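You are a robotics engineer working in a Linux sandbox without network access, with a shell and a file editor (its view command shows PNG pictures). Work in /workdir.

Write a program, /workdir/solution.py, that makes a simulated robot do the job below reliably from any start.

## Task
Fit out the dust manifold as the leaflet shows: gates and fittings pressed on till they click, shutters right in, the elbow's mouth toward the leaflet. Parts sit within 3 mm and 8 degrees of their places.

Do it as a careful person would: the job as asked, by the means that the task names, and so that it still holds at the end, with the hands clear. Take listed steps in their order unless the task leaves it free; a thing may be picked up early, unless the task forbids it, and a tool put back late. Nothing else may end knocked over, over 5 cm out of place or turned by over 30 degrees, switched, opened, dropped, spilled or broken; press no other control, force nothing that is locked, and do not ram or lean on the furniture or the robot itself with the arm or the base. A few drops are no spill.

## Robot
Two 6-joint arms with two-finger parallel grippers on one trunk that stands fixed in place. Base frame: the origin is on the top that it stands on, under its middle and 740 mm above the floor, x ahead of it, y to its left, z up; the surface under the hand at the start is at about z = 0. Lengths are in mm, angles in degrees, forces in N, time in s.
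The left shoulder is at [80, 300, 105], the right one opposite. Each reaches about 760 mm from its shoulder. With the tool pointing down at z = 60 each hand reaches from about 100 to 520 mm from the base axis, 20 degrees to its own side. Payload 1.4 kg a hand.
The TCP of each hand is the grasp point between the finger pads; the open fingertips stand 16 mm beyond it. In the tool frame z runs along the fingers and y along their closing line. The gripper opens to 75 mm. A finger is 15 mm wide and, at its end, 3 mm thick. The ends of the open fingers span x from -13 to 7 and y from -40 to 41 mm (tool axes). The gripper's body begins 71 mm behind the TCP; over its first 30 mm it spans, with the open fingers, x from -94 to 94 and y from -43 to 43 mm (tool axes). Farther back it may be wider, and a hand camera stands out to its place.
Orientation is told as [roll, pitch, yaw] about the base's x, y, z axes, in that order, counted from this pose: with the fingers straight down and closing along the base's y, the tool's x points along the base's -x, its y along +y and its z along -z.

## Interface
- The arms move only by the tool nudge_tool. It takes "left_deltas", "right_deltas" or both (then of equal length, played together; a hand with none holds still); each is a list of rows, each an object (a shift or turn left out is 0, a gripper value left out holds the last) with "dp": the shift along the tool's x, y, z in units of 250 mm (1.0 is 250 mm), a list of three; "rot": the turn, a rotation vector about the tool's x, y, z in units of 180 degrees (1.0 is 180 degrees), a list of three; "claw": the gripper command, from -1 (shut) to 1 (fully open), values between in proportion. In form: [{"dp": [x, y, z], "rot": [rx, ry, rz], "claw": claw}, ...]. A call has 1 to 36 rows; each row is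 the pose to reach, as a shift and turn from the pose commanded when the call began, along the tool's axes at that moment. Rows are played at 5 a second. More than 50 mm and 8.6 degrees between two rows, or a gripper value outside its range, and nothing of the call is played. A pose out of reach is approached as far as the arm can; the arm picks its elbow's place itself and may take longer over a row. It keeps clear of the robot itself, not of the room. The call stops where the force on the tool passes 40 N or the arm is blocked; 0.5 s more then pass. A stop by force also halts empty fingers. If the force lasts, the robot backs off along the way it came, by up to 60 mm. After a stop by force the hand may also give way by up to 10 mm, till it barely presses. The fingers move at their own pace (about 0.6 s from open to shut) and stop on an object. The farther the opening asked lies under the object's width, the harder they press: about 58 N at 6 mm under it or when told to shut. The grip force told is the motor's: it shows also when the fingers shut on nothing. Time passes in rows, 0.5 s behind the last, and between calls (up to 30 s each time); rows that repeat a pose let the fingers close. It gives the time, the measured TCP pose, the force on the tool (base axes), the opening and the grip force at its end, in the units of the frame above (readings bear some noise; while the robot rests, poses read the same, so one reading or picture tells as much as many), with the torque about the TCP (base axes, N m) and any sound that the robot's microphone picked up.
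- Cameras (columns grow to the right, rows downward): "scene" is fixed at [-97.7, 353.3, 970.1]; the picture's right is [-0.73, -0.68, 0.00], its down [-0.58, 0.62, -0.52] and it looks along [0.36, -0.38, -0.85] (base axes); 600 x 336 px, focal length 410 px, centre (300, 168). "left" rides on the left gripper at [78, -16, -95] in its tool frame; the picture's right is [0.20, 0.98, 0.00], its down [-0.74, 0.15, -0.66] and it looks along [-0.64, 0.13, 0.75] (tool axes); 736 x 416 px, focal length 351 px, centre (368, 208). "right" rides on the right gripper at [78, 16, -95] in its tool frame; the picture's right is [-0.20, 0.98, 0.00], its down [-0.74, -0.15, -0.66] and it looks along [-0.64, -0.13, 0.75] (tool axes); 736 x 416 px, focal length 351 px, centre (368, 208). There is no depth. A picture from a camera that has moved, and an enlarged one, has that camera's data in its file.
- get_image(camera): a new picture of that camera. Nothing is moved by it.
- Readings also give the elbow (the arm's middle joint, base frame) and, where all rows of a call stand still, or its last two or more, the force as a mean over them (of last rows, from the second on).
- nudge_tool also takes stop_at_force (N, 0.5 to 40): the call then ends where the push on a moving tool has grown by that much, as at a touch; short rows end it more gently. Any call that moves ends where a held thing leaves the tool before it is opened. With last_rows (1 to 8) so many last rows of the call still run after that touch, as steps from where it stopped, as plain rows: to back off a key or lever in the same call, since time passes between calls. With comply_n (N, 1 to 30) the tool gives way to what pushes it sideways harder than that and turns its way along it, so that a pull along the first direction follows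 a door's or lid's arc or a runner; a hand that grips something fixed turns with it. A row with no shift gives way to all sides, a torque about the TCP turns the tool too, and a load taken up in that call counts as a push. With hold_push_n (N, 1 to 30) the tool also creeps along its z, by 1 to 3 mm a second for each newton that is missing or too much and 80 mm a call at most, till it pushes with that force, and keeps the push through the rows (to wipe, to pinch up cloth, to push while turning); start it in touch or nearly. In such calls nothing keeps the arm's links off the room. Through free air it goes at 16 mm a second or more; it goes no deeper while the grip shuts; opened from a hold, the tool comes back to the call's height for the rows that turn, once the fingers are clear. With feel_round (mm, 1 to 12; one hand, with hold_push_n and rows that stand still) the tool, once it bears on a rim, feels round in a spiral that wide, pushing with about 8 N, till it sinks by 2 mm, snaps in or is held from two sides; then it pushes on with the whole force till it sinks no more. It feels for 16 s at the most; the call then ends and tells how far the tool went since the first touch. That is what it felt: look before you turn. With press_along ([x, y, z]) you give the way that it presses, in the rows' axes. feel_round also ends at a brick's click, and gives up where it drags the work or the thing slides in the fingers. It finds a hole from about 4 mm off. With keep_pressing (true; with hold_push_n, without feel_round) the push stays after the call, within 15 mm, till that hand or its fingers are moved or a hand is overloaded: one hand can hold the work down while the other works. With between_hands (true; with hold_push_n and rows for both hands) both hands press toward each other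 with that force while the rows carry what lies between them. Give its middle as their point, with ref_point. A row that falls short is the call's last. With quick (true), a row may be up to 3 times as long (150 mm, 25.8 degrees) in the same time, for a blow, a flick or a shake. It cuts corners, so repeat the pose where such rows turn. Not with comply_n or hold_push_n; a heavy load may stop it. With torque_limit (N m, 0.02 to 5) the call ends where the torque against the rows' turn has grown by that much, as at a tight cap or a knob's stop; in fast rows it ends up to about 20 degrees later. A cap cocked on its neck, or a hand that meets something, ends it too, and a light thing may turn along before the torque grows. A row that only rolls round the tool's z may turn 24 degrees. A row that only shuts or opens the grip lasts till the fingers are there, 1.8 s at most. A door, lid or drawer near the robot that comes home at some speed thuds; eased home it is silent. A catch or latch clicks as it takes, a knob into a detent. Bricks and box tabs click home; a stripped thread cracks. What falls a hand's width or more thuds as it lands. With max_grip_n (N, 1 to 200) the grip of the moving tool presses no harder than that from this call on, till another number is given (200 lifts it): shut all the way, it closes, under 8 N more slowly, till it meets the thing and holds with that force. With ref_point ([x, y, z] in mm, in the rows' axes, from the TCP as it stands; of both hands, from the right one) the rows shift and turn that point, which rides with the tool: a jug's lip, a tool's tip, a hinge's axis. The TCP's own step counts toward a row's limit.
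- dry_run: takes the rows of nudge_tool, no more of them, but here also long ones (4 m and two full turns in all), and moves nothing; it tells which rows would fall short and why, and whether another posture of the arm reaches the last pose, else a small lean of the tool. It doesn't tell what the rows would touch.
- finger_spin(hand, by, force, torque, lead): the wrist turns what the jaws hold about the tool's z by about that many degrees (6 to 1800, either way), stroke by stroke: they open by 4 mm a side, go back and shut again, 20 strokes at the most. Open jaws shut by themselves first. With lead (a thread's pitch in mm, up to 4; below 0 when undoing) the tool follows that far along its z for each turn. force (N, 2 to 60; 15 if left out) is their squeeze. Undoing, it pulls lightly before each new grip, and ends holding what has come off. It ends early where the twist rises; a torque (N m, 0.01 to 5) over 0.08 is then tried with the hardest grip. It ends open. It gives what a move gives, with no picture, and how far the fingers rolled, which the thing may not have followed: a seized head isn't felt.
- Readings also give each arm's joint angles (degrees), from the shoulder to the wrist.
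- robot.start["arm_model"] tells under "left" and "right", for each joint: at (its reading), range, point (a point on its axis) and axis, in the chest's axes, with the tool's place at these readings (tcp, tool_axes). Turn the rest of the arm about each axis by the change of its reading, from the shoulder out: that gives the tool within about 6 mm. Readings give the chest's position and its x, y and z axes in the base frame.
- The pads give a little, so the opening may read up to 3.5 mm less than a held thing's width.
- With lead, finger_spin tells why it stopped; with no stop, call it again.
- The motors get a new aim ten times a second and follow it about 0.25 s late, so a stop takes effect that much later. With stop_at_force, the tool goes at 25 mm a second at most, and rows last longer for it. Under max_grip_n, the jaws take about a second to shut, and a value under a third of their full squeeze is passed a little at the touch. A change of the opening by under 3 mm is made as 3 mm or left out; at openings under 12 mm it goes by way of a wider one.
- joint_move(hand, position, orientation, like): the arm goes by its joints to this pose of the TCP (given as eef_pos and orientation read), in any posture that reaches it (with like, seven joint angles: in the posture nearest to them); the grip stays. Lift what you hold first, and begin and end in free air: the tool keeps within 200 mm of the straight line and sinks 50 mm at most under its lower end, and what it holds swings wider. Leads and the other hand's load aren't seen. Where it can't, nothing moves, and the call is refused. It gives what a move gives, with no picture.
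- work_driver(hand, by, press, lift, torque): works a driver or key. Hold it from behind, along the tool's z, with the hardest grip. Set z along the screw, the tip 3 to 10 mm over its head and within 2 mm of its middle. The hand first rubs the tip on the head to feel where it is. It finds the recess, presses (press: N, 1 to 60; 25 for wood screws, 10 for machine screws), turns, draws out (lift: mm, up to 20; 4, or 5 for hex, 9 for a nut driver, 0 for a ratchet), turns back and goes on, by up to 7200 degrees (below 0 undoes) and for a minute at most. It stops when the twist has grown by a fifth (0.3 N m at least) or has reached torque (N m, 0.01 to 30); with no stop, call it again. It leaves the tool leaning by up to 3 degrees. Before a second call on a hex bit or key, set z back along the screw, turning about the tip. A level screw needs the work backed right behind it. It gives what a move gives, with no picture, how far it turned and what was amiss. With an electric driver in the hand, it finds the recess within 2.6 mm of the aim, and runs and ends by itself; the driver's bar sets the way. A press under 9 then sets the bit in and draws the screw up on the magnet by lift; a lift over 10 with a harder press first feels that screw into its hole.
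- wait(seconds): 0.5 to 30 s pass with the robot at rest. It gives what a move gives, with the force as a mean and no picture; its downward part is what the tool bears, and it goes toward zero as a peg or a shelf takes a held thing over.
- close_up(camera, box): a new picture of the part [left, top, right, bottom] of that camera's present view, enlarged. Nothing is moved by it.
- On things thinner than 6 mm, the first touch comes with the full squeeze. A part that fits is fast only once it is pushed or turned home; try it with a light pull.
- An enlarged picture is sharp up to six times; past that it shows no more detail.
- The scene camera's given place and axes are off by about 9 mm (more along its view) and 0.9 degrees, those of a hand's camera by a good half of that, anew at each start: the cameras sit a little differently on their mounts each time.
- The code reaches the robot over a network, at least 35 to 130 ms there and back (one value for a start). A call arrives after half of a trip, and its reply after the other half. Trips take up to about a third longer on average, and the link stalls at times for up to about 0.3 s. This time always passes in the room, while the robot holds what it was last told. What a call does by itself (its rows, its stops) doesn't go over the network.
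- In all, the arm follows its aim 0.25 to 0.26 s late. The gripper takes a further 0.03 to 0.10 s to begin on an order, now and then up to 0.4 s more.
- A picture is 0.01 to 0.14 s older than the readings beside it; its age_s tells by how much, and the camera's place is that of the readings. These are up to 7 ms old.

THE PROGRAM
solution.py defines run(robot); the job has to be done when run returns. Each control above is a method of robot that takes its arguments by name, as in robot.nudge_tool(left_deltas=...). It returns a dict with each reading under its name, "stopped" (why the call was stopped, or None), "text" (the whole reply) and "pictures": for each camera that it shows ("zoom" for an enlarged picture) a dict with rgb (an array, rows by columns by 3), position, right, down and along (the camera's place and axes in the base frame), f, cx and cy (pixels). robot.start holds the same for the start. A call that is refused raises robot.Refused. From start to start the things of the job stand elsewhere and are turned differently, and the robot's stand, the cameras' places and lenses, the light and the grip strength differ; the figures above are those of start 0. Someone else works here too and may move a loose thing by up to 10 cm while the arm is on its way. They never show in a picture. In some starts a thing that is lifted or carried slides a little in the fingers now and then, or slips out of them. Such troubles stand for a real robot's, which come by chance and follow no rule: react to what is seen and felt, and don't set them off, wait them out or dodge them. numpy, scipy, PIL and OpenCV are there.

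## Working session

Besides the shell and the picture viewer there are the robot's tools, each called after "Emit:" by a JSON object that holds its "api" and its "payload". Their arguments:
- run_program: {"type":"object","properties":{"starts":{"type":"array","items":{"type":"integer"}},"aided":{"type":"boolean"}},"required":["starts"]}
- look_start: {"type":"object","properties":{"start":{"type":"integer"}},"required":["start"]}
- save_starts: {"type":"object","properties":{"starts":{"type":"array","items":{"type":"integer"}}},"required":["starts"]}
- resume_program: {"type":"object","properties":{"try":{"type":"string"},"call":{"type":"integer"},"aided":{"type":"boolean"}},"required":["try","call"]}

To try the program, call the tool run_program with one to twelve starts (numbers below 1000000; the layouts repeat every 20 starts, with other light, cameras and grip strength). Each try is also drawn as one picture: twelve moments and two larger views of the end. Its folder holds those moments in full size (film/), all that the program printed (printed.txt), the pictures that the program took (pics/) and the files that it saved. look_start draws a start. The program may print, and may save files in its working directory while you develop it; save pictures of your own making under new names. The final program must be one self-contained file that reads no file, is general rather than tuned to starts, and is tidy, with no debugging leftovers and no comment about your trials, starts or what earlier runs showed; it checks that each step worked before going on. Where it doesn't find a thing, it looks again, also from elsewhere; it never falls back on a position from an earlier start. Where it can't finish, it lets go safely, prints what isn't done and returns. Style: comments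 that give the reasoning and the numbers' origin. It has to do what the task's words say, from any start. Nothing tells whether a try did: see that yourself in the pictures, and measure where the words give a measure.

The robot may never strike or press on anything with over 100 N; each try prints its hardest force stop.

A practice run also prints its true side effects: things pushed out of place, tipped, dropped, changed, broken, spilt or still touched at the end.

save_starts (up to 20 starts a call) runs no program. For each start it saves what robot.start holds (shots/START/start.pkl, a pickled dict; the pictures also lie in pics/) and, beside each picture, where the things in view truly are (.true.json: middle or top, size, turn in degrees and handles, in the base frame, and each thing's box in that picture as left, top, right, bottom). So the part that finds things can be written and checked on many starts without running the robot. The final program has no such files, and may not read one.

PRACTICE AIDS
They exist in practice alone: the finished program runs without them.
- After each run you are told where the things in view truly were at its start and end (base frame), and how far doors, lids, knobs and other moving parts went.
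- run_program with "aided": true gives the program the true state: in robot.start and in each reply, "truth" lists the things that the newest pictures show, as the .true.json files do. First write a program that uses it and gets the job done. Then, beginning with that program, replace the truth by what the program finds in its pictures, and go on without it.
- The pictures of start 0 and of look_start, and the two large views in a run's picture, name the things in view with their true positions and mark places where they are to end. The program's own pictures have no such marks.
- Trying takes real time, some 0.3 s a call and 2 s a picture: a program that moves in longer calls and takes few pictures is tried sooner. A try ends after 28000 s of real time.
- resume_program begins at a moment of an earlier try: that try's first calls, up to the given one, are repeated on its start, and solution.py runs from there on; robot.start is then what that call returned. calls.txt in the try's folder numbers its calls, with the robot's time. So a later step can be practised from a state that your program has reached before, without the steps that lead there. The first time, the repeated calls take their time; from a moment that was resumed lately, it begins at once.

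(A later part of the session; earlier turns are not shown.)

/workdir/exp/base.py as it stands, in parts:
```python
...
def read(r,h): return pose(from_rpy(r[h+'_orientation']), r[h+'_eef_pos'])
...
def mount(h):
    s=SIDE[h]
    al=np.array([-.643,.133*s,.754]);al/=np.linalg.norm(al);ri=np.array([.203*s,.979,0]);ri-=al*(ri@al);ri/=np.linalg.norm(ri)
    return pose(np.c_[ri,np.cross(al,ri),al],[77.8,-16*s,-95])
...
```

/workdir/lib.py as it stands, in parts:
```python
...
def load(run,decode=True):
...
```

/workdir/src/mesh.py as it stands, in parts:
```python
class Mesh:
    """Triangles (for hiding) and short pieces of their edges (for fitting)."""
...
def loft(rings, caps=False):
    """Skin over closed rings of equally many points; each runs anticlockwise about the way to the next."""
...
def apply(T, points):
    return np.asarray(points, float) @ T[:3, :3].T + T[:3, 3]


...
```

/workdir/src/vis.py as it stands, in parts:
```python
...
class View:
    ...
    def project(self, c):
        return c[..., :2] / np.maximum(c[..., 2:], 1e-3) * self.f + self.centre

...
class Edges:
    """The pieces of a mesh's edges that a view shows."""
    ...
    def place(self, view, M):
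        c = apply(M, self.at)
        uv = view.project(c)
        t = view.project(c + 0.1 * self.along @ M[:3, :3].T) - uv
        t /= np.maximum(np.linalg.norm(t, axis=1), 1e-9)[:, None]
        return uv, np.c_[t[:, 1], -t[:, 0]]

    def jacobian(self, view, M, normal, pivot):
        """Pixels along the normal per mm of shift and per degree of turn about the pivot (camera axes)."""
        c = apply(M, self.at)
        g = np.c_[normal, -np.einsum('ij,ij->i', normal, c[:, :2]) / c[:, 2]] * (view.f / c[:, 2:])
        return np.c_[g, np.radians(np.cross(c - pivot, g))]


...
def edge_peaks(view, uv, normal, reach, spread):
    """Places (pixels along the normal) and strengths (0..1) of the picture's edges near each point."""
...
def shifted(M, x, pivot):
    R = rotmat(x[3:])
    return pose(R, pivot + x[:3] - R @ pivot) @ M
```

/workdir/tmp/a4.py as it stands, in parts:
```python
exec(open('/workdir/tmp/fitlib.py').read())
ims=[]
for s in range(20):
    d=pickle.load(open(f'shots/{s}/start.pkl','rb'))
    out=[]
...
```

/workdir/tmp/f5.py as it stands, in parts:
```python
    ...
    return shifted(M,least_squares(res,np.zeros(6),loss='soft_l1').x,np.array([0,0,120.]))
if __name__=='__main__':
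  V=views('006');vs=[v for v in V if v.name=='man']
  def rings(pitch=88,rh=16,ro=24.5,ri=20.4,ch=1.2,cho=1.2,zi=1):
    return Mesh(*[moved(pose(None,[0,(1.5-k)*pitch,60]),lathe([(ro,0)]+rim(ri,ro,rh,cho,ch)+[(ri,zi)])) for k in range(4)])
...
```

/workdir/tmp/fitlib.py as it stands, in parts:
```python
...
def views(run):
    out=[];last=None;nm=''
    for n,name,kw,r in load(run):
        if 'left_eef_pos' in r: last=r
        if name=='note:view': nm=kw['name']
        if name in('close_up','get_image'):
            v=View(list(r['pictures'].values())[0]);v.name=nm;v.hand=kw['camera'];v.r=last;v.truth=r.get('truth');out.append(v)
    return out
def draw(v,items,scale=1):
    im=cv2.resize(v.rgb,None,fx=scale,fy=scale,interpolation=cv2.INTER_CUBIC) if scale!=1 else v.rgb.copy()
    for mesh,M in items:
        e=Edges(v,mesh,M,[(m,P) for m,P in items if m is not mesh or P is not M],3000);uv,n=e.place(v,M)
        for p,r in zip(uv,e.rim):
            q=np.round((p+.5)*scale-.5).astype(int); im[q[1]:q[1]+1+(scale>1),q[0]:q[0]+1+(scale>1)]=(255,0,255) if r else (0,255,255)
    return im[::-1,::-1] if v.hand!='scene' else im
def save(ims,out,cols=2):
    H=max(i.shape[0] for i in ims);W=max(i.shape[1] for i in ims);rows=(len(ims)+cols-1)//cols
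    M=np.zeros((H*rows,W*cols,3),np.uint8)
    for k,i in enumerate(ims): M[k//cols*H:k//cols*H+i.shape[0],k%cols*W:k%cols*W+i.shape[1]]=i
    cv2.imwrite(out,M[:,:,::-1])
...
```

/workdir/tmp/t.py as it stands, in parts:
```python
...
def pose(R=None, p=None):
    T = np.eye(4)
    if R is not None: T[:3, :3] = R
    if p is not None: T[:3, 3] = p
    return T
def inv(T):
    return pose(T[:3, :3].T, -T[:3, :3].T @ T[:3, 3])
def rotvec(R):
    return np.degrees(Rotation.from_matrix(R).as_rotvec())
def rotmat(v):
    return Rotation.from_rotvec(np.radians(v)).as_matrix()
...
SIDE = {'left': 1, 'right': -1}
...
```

View /workdir/tmp/m.png

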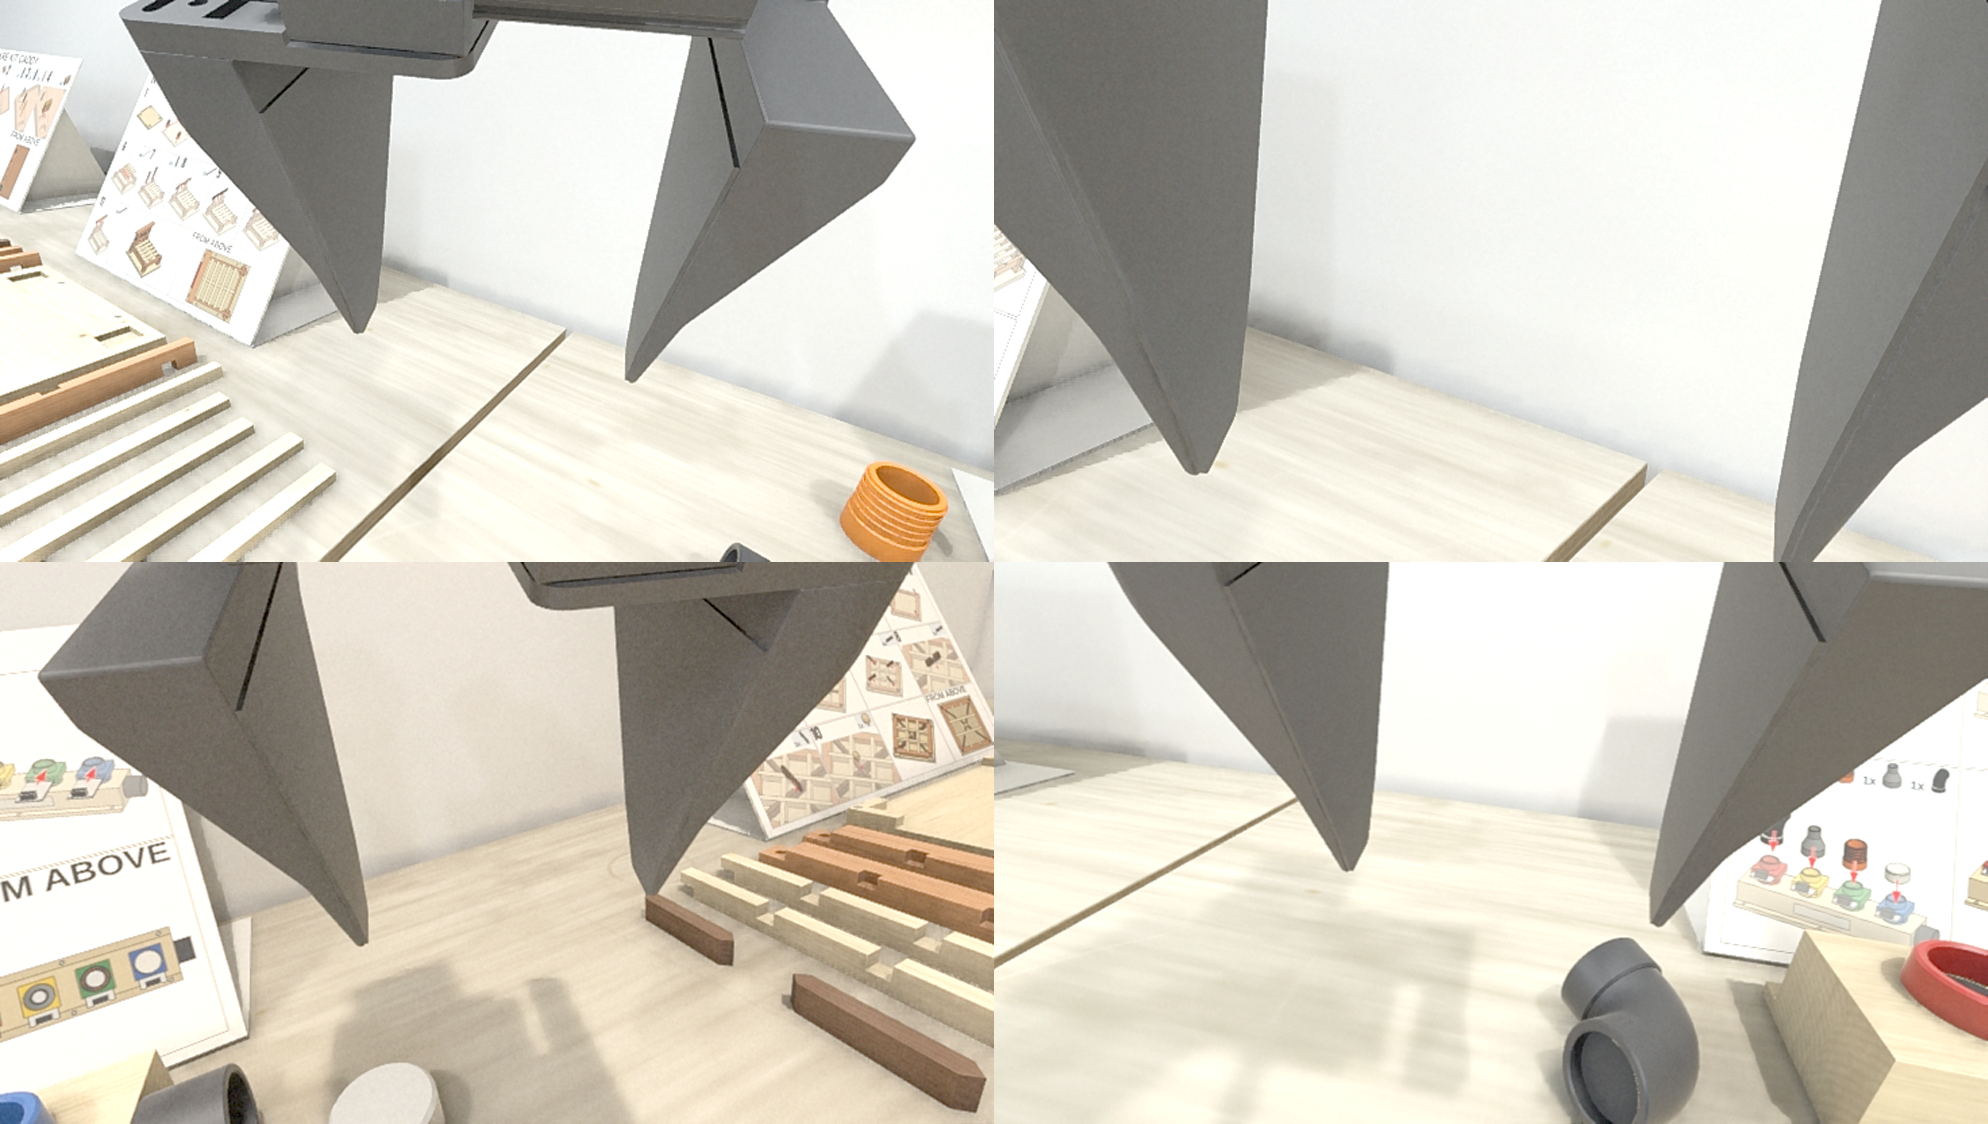

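View /workdir/tmp/m2.png

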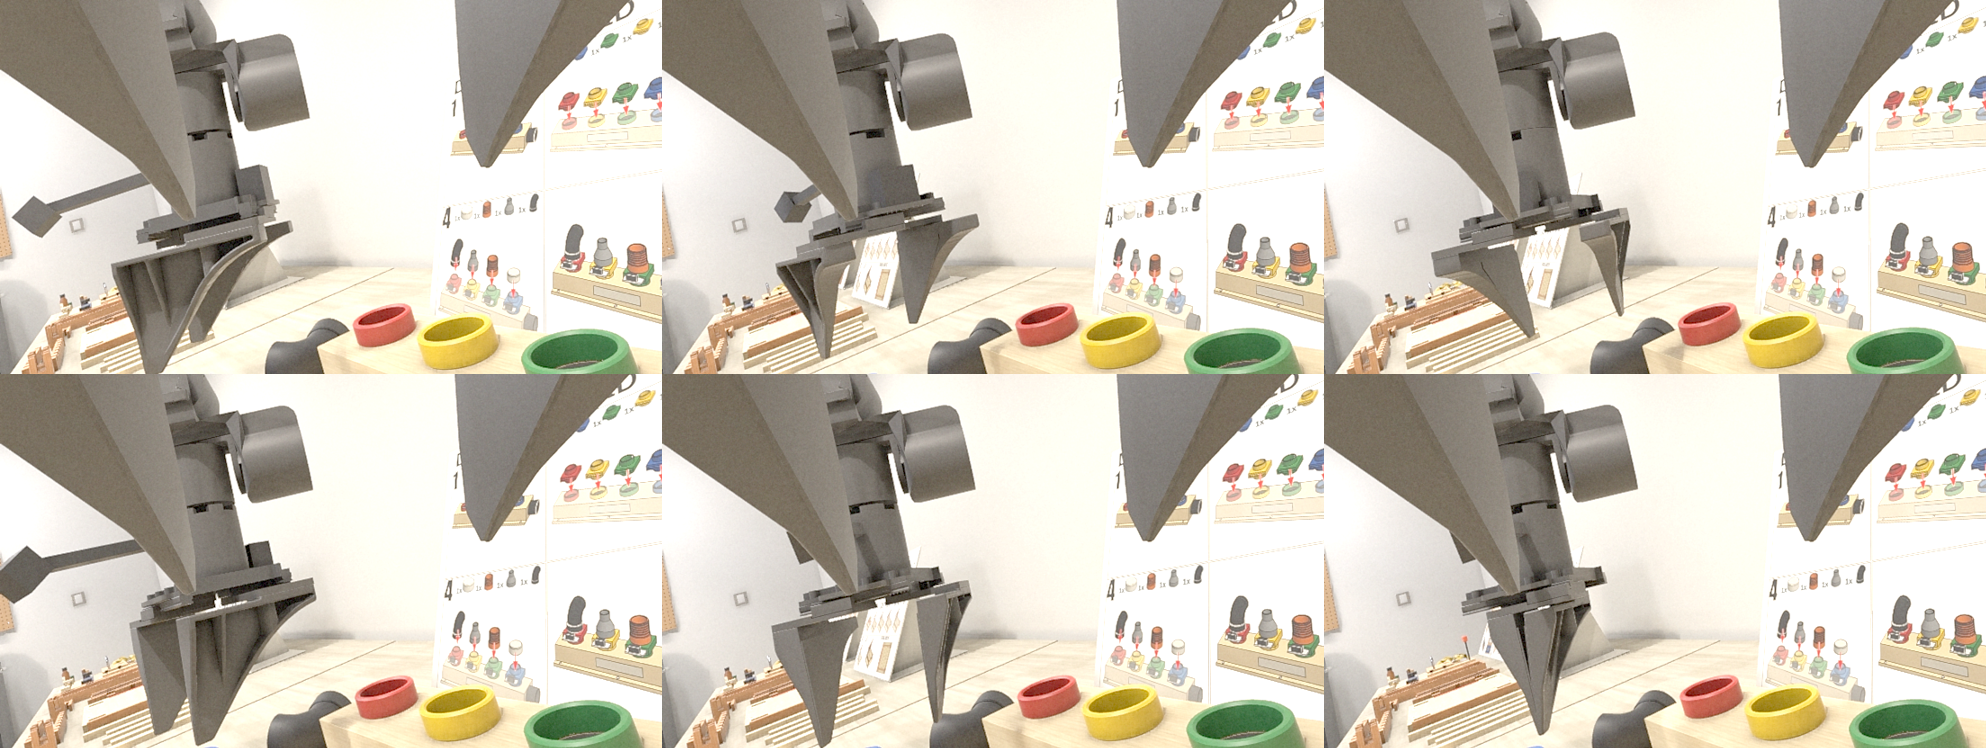

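```bash
cd /workdir && cat > tmp/g1.py <<'EOF'
exec(open('/workdir/tmp/fitlib.py').read())
from scipy.optimize import least_squares
names=['tip','kink','olow','otop','itop','slit','fk']
D=[('left',(0,0),{-1:dict(tip=(632,381),kink=(683,328),olow=(883,183),otop=(915,138),itop=(767,125),slit=(737,167)),1:dict(tip=(360,333),slit=(261,112),fk=(378,303))}),
('right',(0,562),{1:dict(tip=(363,944),kink=(307,888),olow=(76,724),otop=(40,677),itop=(207,657),slit=(240,709)),-1:dict(tip=(653,895),slit=(766,650),fk=(632,862),olow=(850,675))}),
('left',(994,562),{-1:dict(tip=(1658,925),kink=(1718,866),itop=(1870,572),slit=(1823,640)),1:dict(tip=(1350,871),slit=(1227,586),fk=(1369,838),olow=(1150,628),otop=(1122,583))})]
P0=np.array([[0,1,16],[5,6,-2],[10,28,-55],[10,28,-63],[10,5,-63],[10,3,-55],[-10,0,12.]])
def res(x):
    P=x[:21].reshape(7,3);r=[]
    for k,(h,o,d) in enumerate(D):
        e=x[21+6*k:27+6*k];M=inv(pose(None,e[:3])@mount(h)@pose(rotmat(e[3:])));r+=list(e[:3]/4)+list(e[3:]/.3)
        for s,pts in d.items():
            for n,uv in pts.items():
                p=P[names.index(n)]*[1,s,1]+[0,37.5*s,0];c=apply(M,p);q=c[:2]/c[2]*351.1+[368,208]
                r+=list(q-(np.array([736,416])-(np.array(uv)-o)/1.35))
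    return np.r_[r,(P[0,2]-16)*3,(P[0,0]-0)/2,(P-P0).ravel()/30]
s=least_squares(res,np.r_[P0.ravel(),np.zeros(18)]);print(s.cost)
for n,p in zip(names,s.x[:21].reshape(7,3)): print(n,p)
print(s.x[21:].reshape(3,6))
EOF
python tmp/g1.py
```

```text
275.5450516144781
tip [ 3.08  3.79 16.02]
kink [-9.44 16.13  6.  ]
olow [-18.64  46.78 -40.44]
otop [-21.57  48.6  -49.67]
itop [  4.35   8.66 -64.9 ]
slit [ -0.81   8.94 -54.97]
fk [-1.41 -3.35  3.98]
[[ 0.32 -1.84 -9.83 -0.3  -0.21  1.19]
 [-6.45  3.4  -2.51  0.12 -0.11 -1.64]
 [-4.77  1.76  8.54 -0.56  0.44  1.05]]
```

```bash
cd /workdir && sed -i 's#list(e\[:3\]/4)+list(e\[3:\]/.3)#list(e[:3]/6)+list(e[3:]/3)#' tmp/g1.py && echo "print(s.fun)" >> tmp/g1.py && python tmp/g1.py
```

```text
226.52347312140435
tip [ 1.11  3.88 16.  ]
kink [-7.5  15.16  2.08]
olow [-26.1   53.21 -37.21]
otop [-29.4   55.56 -47.14]
itop [  6.02   7.16 -66.14]
slit [  1.22   7.52 -56.64]
fk [-2.7  -3.66  2.6 ]
[[ 2.09  2.87 -8.75 -1.54 -2.37  1.72]
 [-5.03 -0.12 -1.99 -0.91  1.55 -2.1 ]
 [-3.36  4.82  9.81 -2.01 -1.18  1.21]]
[ 0.35  0.48 -1.46 -0.51 -0.79  0.57  1.87  4.99  2.14  0.72 -1.52 -2.03 -1.72 -2.97  0.86  0.04 -1.4   4.75  2.17 -2.83 -1.39 -3.26  0.72  0.29 -0.84 -0.02 -0.33 -0.3
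  0.52 -0.7   1.81  4.39  0.8   0.56 -1.42 -4.84 -0.2  -2.83  0.32  0.39  0.59  6.29  1.38 -2.96 -4.41 -6.28  0.23 -0.5   2.83  5.84 -0.56  0.8   1.63 -0.67 -0.39  0.4
 -0.42  1.62 -1.06 -1.14 -0.35 -0.38  1.71  2.94  1.86 -5.2  -0.28 -5.54 -0.42  0.21  1.39  1.92 -2.83  5.74 -0.    0.55  0.04  0.1  -0.   -0.42  0.31  0.14 -1.2   0.84
  0.59 -1.31  0.92  0.53 -0.13  0.07 -0.1  -0.29  0.15 -0.05  0.24 -0.12 -0.31]
```

```bash
cd /workdir && cat >> tmp/g1.py <<'EOF'
i=0
for k,(h,o,d) in enumerate(D):
    i+=6
    for sg,pts in d.items():
        for n in pts: print(k,sg,n,s.fun[i:i+2]);i+=2
V=views('008');f=[v for v in V if v.name=='fing']
print([v.r[v.hand+'_grip_width'] for v in f])
def g(v): return (np.clip((v.rgb[::-1,::-1]/255.)**.55*1.25,0,1)*255).astype(np.uint8)
save([cv2.resize(g(f[k]),None,fx=1.3,fy=1.3,interpolation=cv2.INTER_CUBIC) for k in (2,4,6,5)],'tmp/m.png')
EOF
python tmp/g1.py | tail -30
```

```text
  0.59 -1.31  0.92  0.53 -0.13  0.07 -0.1  -0.29  0.15 -0.05  0.24 -0.12 -0.31]
0 -1 tip [1.87 4.99]
0 -1 kink [2.14 0.72]
0 -1 olow [-1.52 -2.03]
0 -1 otop [-1.72 -2.97]
0 -1 itop [0.86 0.04]
0 -1 slit [-1.4   4.75]
0 1 tip [ 2.17 -2.83]
0 1 slit [-1.39 -3.26]
0 1 fk [0.72 0.29]
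1 1 tip [1.81 4.39]
1 1 kink [0.8  0.56]
1 1 olow [-1.42 -4.84]
1 1 otop [-0.2  -2.83]
1 1 itop [0.32 0.39]
1 1 slit [0.59 6.29]
1 -1 tip [ 1.38 -2.96]
1 -1 slit [-4.41 -6.28]
1 -1 fk [ 0.23 -0.5 ]
1 -1 olow [2.83 5.84]
2 -1 tip [-0.42  1.62]
2 -1 kink [-1.06 -1.14]
2 -1 itop [-0.35 -0.38]
2 -1 slit [1.71 2.94]
2 1 tip [ 1.86 -5.2 ]
2 1 slit [-0.28 -5.54]
2 1 fk [-0.42  0.21]
2 1 olow [1.39 1.92]
2 1 otop [-2.83  5.74]
[75.0, 75.0, 50.0, 50.0, 25.0, 25.0, 0.0, 75.0, 75.0, 50.0, 50.0, 25.0, 25.0, 0.0]
```

View /workdir/tmp/m.png

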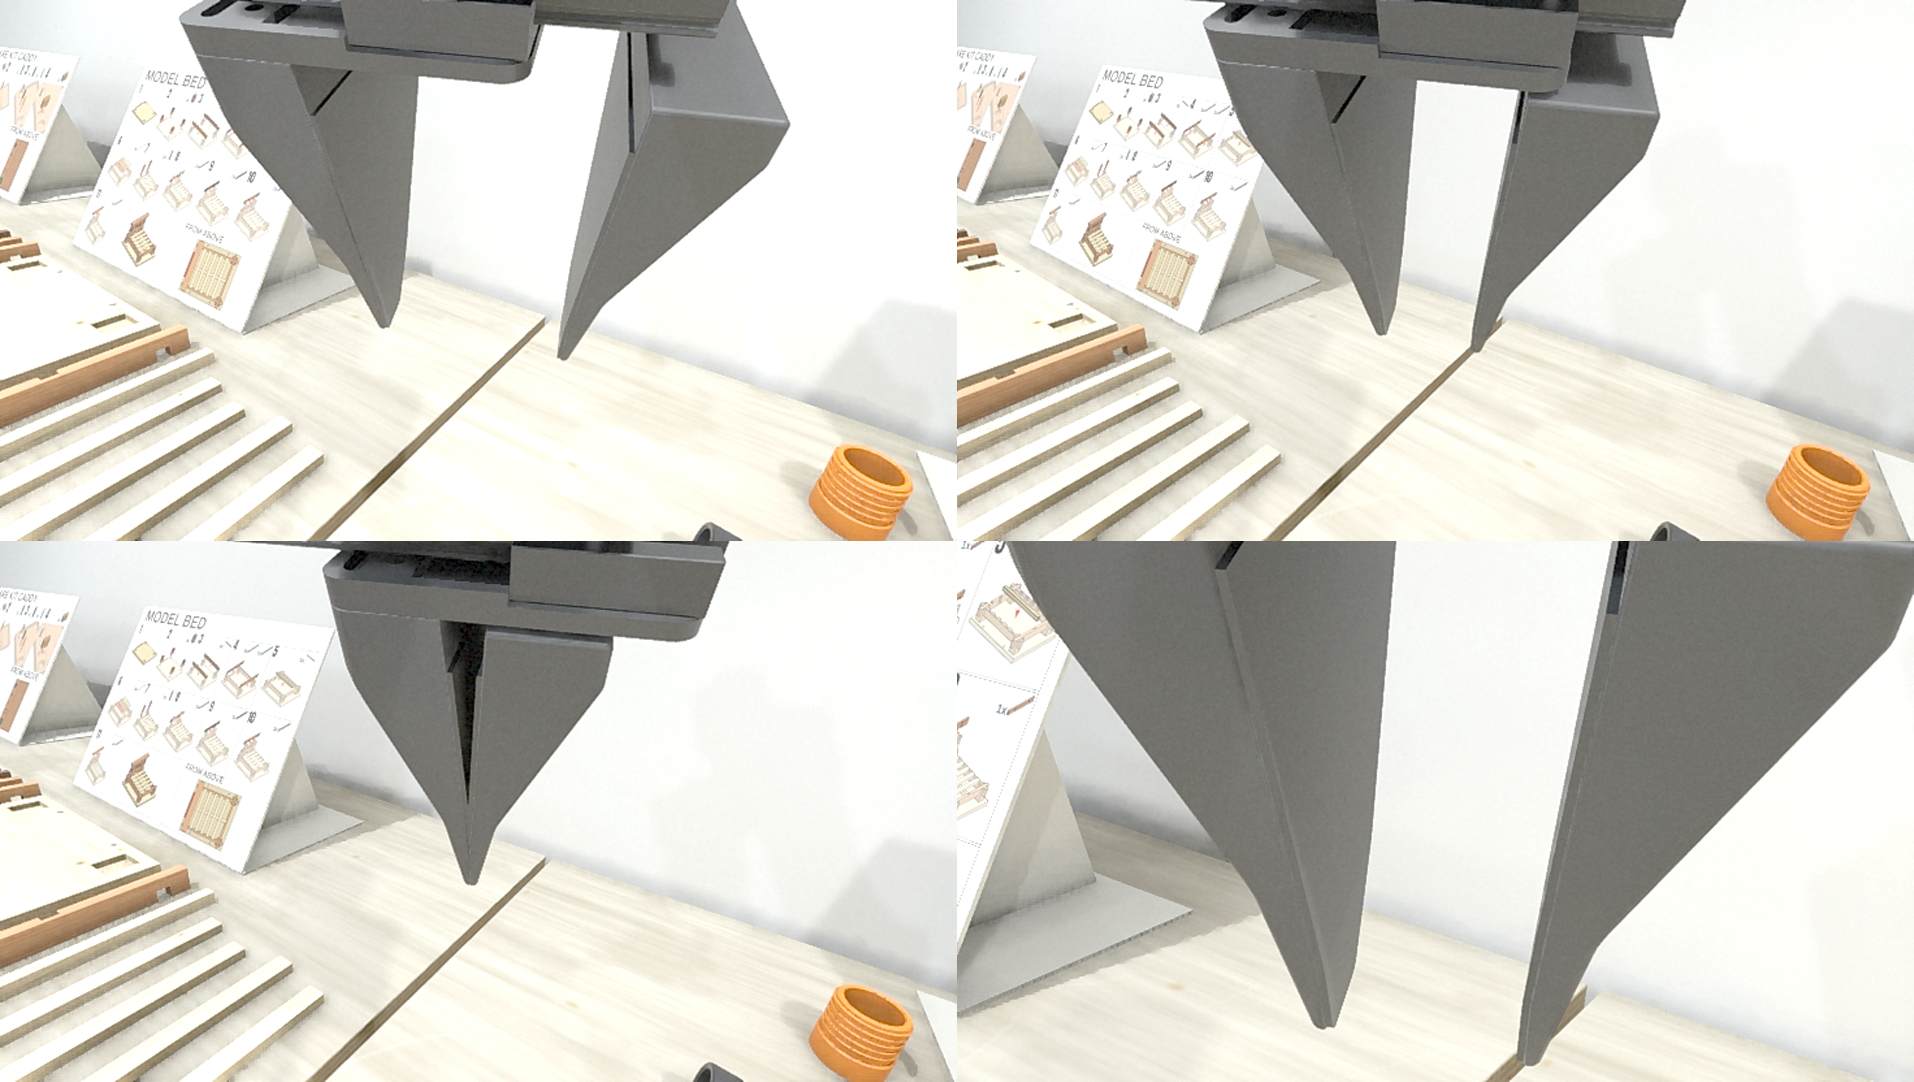

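```bash
cd /workdir && cat > tmp/g2.py <<'EOF'
exec(open('/workdir/tmp/fitlib.py').read())
from scipy.optimize import least_squares
O={75:((0,0),1.35),50:((0,0),1.3),25:((957,0),1.3),0:((0,541),1.3)}
P={(-1,'tip'):{75:(632,381),50:(564,359),25:(1477,352),0:(474,884)},(-1,'kink'):{75:(683,328),50:(606,302),25:(1507,299),0:(495,832)},
(-1,'olow'):{75:(883,183),50:(770,166),25:(1644,156),0:(604,690)},(-1,'otop'):{75:(915,138),50:(789,124),25:(1659,114),0:(612,645)},
(-1,'itop'):{75:(767,125),50:(651,112)},(-1,'slit'):{75:(737,167),50:(633,152),25:(1517,142),0:(479,676)},
(-1,'far1'):{75:(627,360),50:(560,341)},(-1,'far2'):{75:(650,215),50:(583,200)},(-1,'far3'):{75:(692,38),50:(618,38)},
(1,'tip'):{75:(360,333),50:(385,327),25:(1384,335),0:(469,884)},(1,'kink'):{50:(355,275),25:(1360,287),0:(447,830)},
(1,'olow'):{50:(238,141),25:(1244,143),0:(357,687)},(1,'top'):{75:(125,25),50:(185,27),25:(1204,23),0:(325,570)},(1,'fk'):{75:(378,303),50:(401,298),25:(1397,305)},(1,'far3'):{75:(394,76),50:(418,76),25:(1415,82)},(1,'slit'):{75:(261,112),50:(313,115),25:(1333,123),0:(448,672)},(1,'plate'):{75:(462,78),50:(520,83),25:(1555,94),0:(690,642)}}
M=inv(mount('left'))
for (s,n),d in P.items():
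    def res(p):
        r=[]
        for o,uv in d.items():
            c=apply(M,p+[0,s*o/2,0]);r+=list(c[:2]/c[2]*351.1+[368,208]-(np.array([736,416])-(np.array(uv)-O[o][0])/O[o][1]))
        return r
    x=least_squares(res,[0,0,-20.]);print(s,n,x.x,np.abs(x.fun).max().round(1))
EOF
python tmp/g2.py
```

```text
-1 tip [ 9.87 -1.01 16.46] 1.0
-1 kink [ 10.35  -6.5  -10.21] 3.2
-1 olow [  9.83 -23.63 -51.3 ] 2.3
-1 otop [  9.86 -23.18 -58.87] 2.2
-1 itop [ 10.63  -3.66 -58.85] 0.3
-1 slit [ 10.17  -2.72 -51.34] 3.4
-1 far1 [ 2.23  0.23 18.92] 0.7
-1 far2 [-30.76  -0.17  -6.54] 0.5
-1 far3 [-55.83  -1.84 -43.82] 2.1
1 tip [ 9.35  0.95 17.43] 0.7
1 kink [ 7.89  6.5  -3.  ] 2.6
1 olow [  9.18  22.77 -43.88] 4.8
1 top [  6.93  24.72 -64.16] 5.7
1 fk [-3.13  0.47 18.98] 0.3
1 far3 [-51.79   4.63 -28.62] 0.8
1 slit [  9.69   3.79 -50.93] 1.9
1 plate [  9.26 -33.53 -60.42] 3.1
```

```bash
cd /workdir && cat > tmp/g3.py <<'EOF'
exec(open('/workdir/tmp/fitlib.py').read())
from scipy.spatial import cKDTree
ZF=[16,5,-10,-25,-40,-52,-60]
P=dict(t0=2,zk=-5,yk=6.5,zA=-51,yA=23.5,zB=-44,yB=23,tA=-59,yB2=24,f0=-6,f1=-14,f2=-27,f3=-42,f4=-60,f5=-78,xn=7,xt=7,gi=3.3)
def finger(p,which,sgn,o):
    zl,yl,top=(p['zA'],p['yA'],p['tA']) if which=='A' else (p['zB'],p['yB'],-60.5)
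    zs=sorted(set([p['zk'],zl,top]+ZF[:-1]));rings=[]
    for z in zs:
        yo=np.interp(z,[top,zl,p['zk'],16],[yl if which=='A' else p['yB2'],yl,p['yk'],p['t0']]);yi=np.interp(z,[-52,-10],[p['gi'],0]);xf=np.interp(z,ZF[::-1],[-94]+[p['f%d'%k] for k in range(5,-1,-1)])
        xn=np.interp(z,[-60,16],[p['xn'],p['xt']])
        r=np.array([(xf,yi,z),(xn,yi,z),(xn,yo,z),(xf,yi+min(yo-yi,np.interp(z,[-60,16],[9,2])),z)])+[0,o/2,0]
        rings.append(r if sgn>0 else (r*[1,-1,1])[::-1])
    return loft(rings,caps=True)
def grip(p,h,o): return Mesh(finger(p,'A',-SIDE[h],o),finger(p,'B',SIDE[h],o))
def matchd(v,e,M,sig):
    uv,n=e.place(v,M);px=v.f/apply(M,e.at)[:,2];s=np.maximum(sig*px,.5)
    wh,st,d=edge_peaks(v,uv,n,3*s.max(),1.5)
    w=st*(d.sum(2)>0)*np.exp(-.5*(wh/s[:,None])**2);k=w.argmax(1);i=np.arange(len(k))
    return n,wh[i,k],w[i,k]*e.rim*(e.at[:,2]>-56),px
def step(cams,Ms,p,free,sig):
    nf=len(free);Hs=np.eye(nf)*3.;g=np.zeros(nf);keep=[];cache={};sc=[]
    for (h,vs),M in zip(cams,Ms):
        A=np.zeros((6,6));B=np.zeros((6,nf));b=np.zeros(6);pv=M[:3,3].copy();q=[]
        for v,o in vs:
            if (h,o) not in cache: cache[h,o]=grip(p,h,o),[grip(dict(p,**{k:p[k]+.002}),h,o) for k in free]
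            mesh,pert=cache[h,o];e=Edges(v,mesh,M,(),1500);n,r,W,px=matchd(v,e,M,sig);q.append(W.sum()/(e.rim*(e.at[:,2]>-56)).sum());J=e.jacobian(v,M,n,pv);W=W/(px*sig)**2
            A+=J.T@(J*W[:,None]);b+=J.T@(W*r)
            if nf:
                uv=v.project(apply(M,e.at))
                Jp=np.array([np.clip(((v.project(apply(M,m.at[cKDTree(m.at).query(e.at)[1]]))-uv)*n).sum(1)/.002,-2*px,2*px) for m in pert]).T
                B+=J.T@(Jp*W[:,None]);Hs+=Jp.T@(Jp*W[:,None]);g+=Jp.T@(W*r)
        w=rotvec(inv(mount(h))[:3,:3]@M[:3,:3].T);A+=np.diag([.05]*3+[5.]*3);b[3:]+=5*w
        if nf: Hs-=B.T@np.linalg.solve(A,B);g-=B.T@np.linalg.solve(A,b)
        keep.append((A,B,b,pv));sc.append(np.mean(q))
    d=np.linalg.solve(Hs,g) if nf else np.zeros(0)
    for k,x in zip(free,d): p[k]+=x
    for j,(A,B,b,pv) in enumerate(keep): Ms[j]=shifted(Ms[j],np.linalg.solve(A,b-B@d),pv)
    return np.array(sc)
if __name__=='__main__':
  cams=[]
  for run in ('008','007'):
    f=[v for v in views(run) if v.name=='fing']
    for h in SIDE: cams.append((h,[(v,float(round(v.r[h+'_grip_width']))) for v in f if v.hand==h and v.f<400]))
  for s in (1,2,3,4,5,6,7,8,9,11,12,13,14,15):
    d=pickle.load(open(f'shots/{s}/start.pkl','rb'))
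    for h in SIDE: v=View(d['pictures'][h]);v.hand=h;cams.append((h,[(v,75.)]))
  Ms=[inv(mount(h)) for h,_ in cams]
  for sig in (6,5,4,3,3,2,2,1.5,1.5): sc=step(cams,Ms,P,[],sig)
  print(sc)
  free=[k for k in P if k not in('xt',)]
  for sig in (1.5,1.5,1,1,1,.7,.7,.5,.5,.4,.3,.3,.3): sc=step(cams,Ms,P,free,sig)
  print(sc);print({k:round(x,2) for k,x in P.items()})
  E=np.array([np.r_[inv(M)[:3,3]-mount(h)[:3,3],rotvec(inv(M)[:3,:3]@mount(h)[:3,:3].T)]*[1,SIDE[h],1,SIDE[h],1,SIDE[h]] for (h,_),M in zip(cams,Ms)]);print(E);print(E.mean(0),E.std(0))
  pickle.dump((P,Ms),open('tmp/fing.pkl','wb'))
  save([draw(cams[j][1][k][0],[(grip(P,cams[j][0],cams[j][1][k][1]),Ms[j])],1.3) for j,k in ((0,0),(3,0),(2,1),(5,0))],'tmp/m.png')
EOF
time python tmp/g3.py
```

```text
[0.77 0.81 0.82 0.79 0.81 0.71 0.71 0.69 0.79 0.72 0.81 0.77 0.76 0.7  0.76 0.74 0.82 0.65 0.73 0.68 0.7  0.68 0.69 0.69 0.79 0.64 0.73 0.74 0.74 0.73 0.71 0.73]
[0.59 0.64 0.66 0.62 0.83 0.67 0.69 0.69 0.8  0.74 0.82 0.78 0.78 0.66 0.76 0.72 0.85 0.61 0.71 0.63 0.71 0.61 0.68 0.7  0.78 0.61 0.71 0.75 0.74 0.73 0.71 0.73]
{'t0': np.float64(2.74), 'zk': np.float64(-12.09), 'yk': np.float64(7.14), 'zA': np.float64(-54.46), 'yA': np.float64(23.64), 'zB': np.float64(-47.87), 'yB': np.float64(20.79), 'tA': np.float64(-59.0), 'yB2': np.float64(21.79), 'f0': np.float64(-3.65), 'f1': np.float64(-14.05), 'f2': np.float64(-24.56), 'f3': np.float64(-39.34), 'f4': np.float64(-54.69), 'f5': np.float64(-74.33), 'xn': np.float64(9.28), 'xt': 7, 'gi': np.float64(3.67)}
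[[-1.38 -0.45 -2.92  0.03 -0.12  0.04]
 [-2.27 -6.42  6.72  0.04  0.32 -0.03]
 [-5.6   3.66 13.4   0.25  0.23 -0.23]
 [-5.65  0.6   3.51  0.72 -0.19  0.73]
 [-3.62  1.8   4.45 -0.26  0.37 -0.02]
 [-8.87  1.71  7.25  0.59  0.17 -0.22]
 [ 0.9  -0.59 -1.87 -0.01  0.39 -0.16]
 [ 1.    1.92 -7.31  0.07 -0.54 -0.28]
 [ 4.2   5.72  1.2  -0.19  0.09 -0.36]
 [-3.33  3.5  -0.14 -0.09 -0.07 -0.36]
 [-5.98 -1.42  5.34 -0.19  0.12  0.09]
 [ 0.76 -2.52  4.3  -0.09 -0.15  0.2 ]
 [ 3.31  5.57 -1.36  0.32  0.73  0.05]
 [-1.44 -2.   -0.02 -0.34  0.07  0.06]
 [-1.17  4.06  1.93 -0.01  0.   -0.11]
 [ 3.4  -3.88 -1.7   0.06  0.6   0.07]
 [ 4.97  2.42  4.73  0.22 -0.46  0.2 ]
 [ 7.2  -2.02 -8.48 -0.18 -0.05  0.11]
 [-2.54  7.89  9.59  0.04  0.17  0.01]
 [ 1.16  0.73  1.18 -0.21 -0.52  0.39]
 [-2.75 -5.93 -4.38  0.34  0.11  0.12]
 [ 3.42 -5.19 -0.36  0.27 -0.02  0.03]
 [ 5.42  0.7  -7.16  0.3  -0.02  0.09]
 [-0.07  7.05  2.23 -0.19 -0.25 -0.33]
 [-1.26 -1.89  4.01  0.11 -0.45 -0.46]
 [-1.76 -1.18 -4.24 -0.15 -0.47  0.2 ]
 [ 2.73 -4.15 -0.06  0.24  0.51 -0.36]
 [ 7.62  1.92 -3.06  0.1  -0.27 -0.11]
 [ 5.58  3.87 -1.99  0.05  0.31 -0.09]
 [-1.12  0.77 -0.37  0.17 -0.11 -0.38]
 [-2.84  2.13  0.87  0.02 -0.08  0.04]
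 [ 0.43 -1.59 -7.28  0.43 -0.17  0.29]]
[ 0.01  0.52  0.56  0.08  0.01 -0.02] [3.95 3.58 4.96 0.24 0.32 0.25]
real	0m29.157s
user	0m28.980s
sys	0m0.344s
```

View /workdir/tmp/m.png

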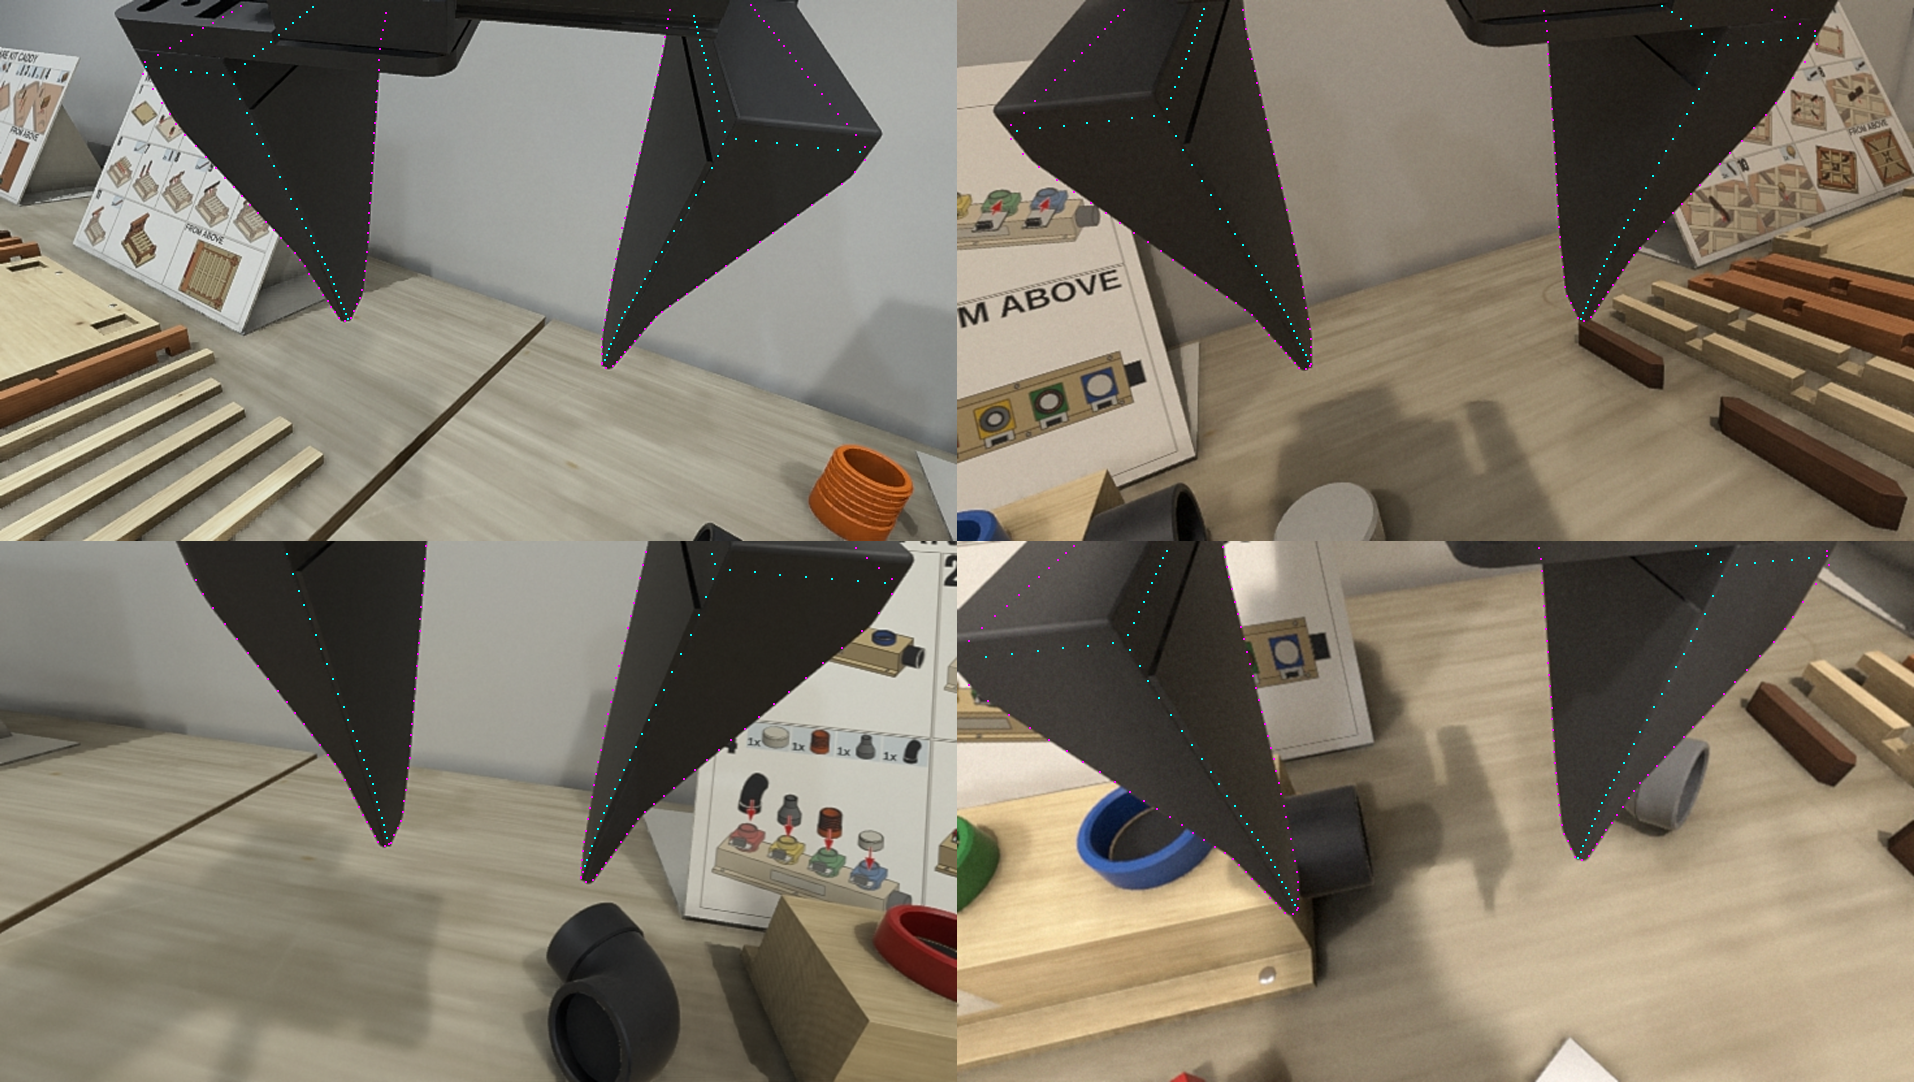

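```bash
cd /workdir && cat > tmp/g4.py <<'EOF'
__name__='x'
exec(open('/workdir/tmp/g3.py').read())
P,Ms=pickle.load(open('tmp/fing.pkl','rb'))
j=0
for run in ('008','007'):
    f=[v for v in views(run) if v.name=='fing']
    for h in SIDE:
        for v in f:
            if v.hand!=h: continue
            o=float(round(v.r[h+'_grip_width']));out=[]
            for which,s in (('A',-SIDE[h]),('B',SIDE[h])):
                m=Mesh(finger(P,which,s,o));M=Ms[j];e=Edges(v,m,M,[(Mesh(finger(P,'AB'[which=='A'],-s,o)),M)],1500);n,r,W,px=matchd(v,e,M,.8);J=e.jacobian(v,M,n,M[:3,3])[:,:3]@M[:3,:3]
                x=np.linalg.solve(J.T@(J*W[:,None])+np.eye(3)*3,J.T@(W*r));out.append(x*[1,s,1])
            print(run,h,o,round(v.f),out)
        j+=1
EOF
python tmp/g4.py
```

```text
008 left 75.0 351 [array([-0.15, -0.01, -0.01]), array([-0.06, -0.06,  0.03])]
008 left 75.0 760 [array([-0.02, -0.03,  0.07]), array([ 0.17, -0.21, -0.05])]
008 left 50.0 351 [array([ 0.12, -0.01, -0.05]), array([ 0.11, -0.01, -0.06])]
008 left 50.0 760 [array([-0.02,  0.02,  0.29]), array([ 0.08, -0.01,  0.16])]
008 left 25.0 351 [array([ 0.25,  0.26, -0.07]), array([ 0.3 ,  0.09, -0.1 ])]
008 left 25.0 760 [array([ 0.67,  0.23, -0.44]), array([ 0.47, -0.01, -0.26])]
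008 left 0.0 351 [array([-0.32, -0.19, -0.25]), array([ 0.07, -0.34, -0.54])]
008 right 75.0 351 [array([-0.18,  0.01,  0.02]), array([-0.1 , -0.08,  0.11])]
008 right 75.0 760 [array([-0.08,  0.01,  0.16]), array([ 0.28, -0.3 , -0.04])]
008 right 50.0 351 [array([ 0.27,  0.02, -0.07]), array([0.03, 0.02, 0.01])]
008 right 50.0 760 [array([-0.04,  0.05,  0.45]), array([ 0.18, -0.09,  0.03])]
008 right 25.0 351 [array([0.77, 0.07, 0.09]), array([ 0.23,  0.11, -0.05])]
008 right 25.0 760 [array([0.73, 0.07, 0.29]), array([0.08, 0.12, 0.36])]
008 right 0.0 351 [array([-0.22, -0.11, -0.22]), array([ 0.17, -0.49, -0.42])]
007 left 75.0 351 [array([-0.09, -0.05, -0.09]), array([-0.15, -0.01,  0.13])]
007 left 50.0 351 [array([-0.04,  0.05,  0.2 ]), array([ 0.08,  0.  , -0.06])]
007 left 25.0 351 [array([0.36, 0.12, 0.19]), array([ 0.37,  0.07, -0.24])]
007 left 0.0 351 [array([-0.73, -0.06,  0.01]), array([ 0.44, -0.48, -0.77])]
007 right 75.0 351 [array([-0.2 ,  0.  ,  0.13]), array([-0.11, -0.03,  0.1 ])]
007 right 50.0 351 [array([0.06, 0.01, 0.04]), array([ 0.06,  0.01, -0.03])]
007 right 25.0 351 [array([ 0.28,  0.21, -0.03]), array([ 0.29,  0.08, -0.17])]
007 right 0.0 351 [array([ 0.03, -0.33, -0.15]), array([ 0.22, -0.47, -0.53])]
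```

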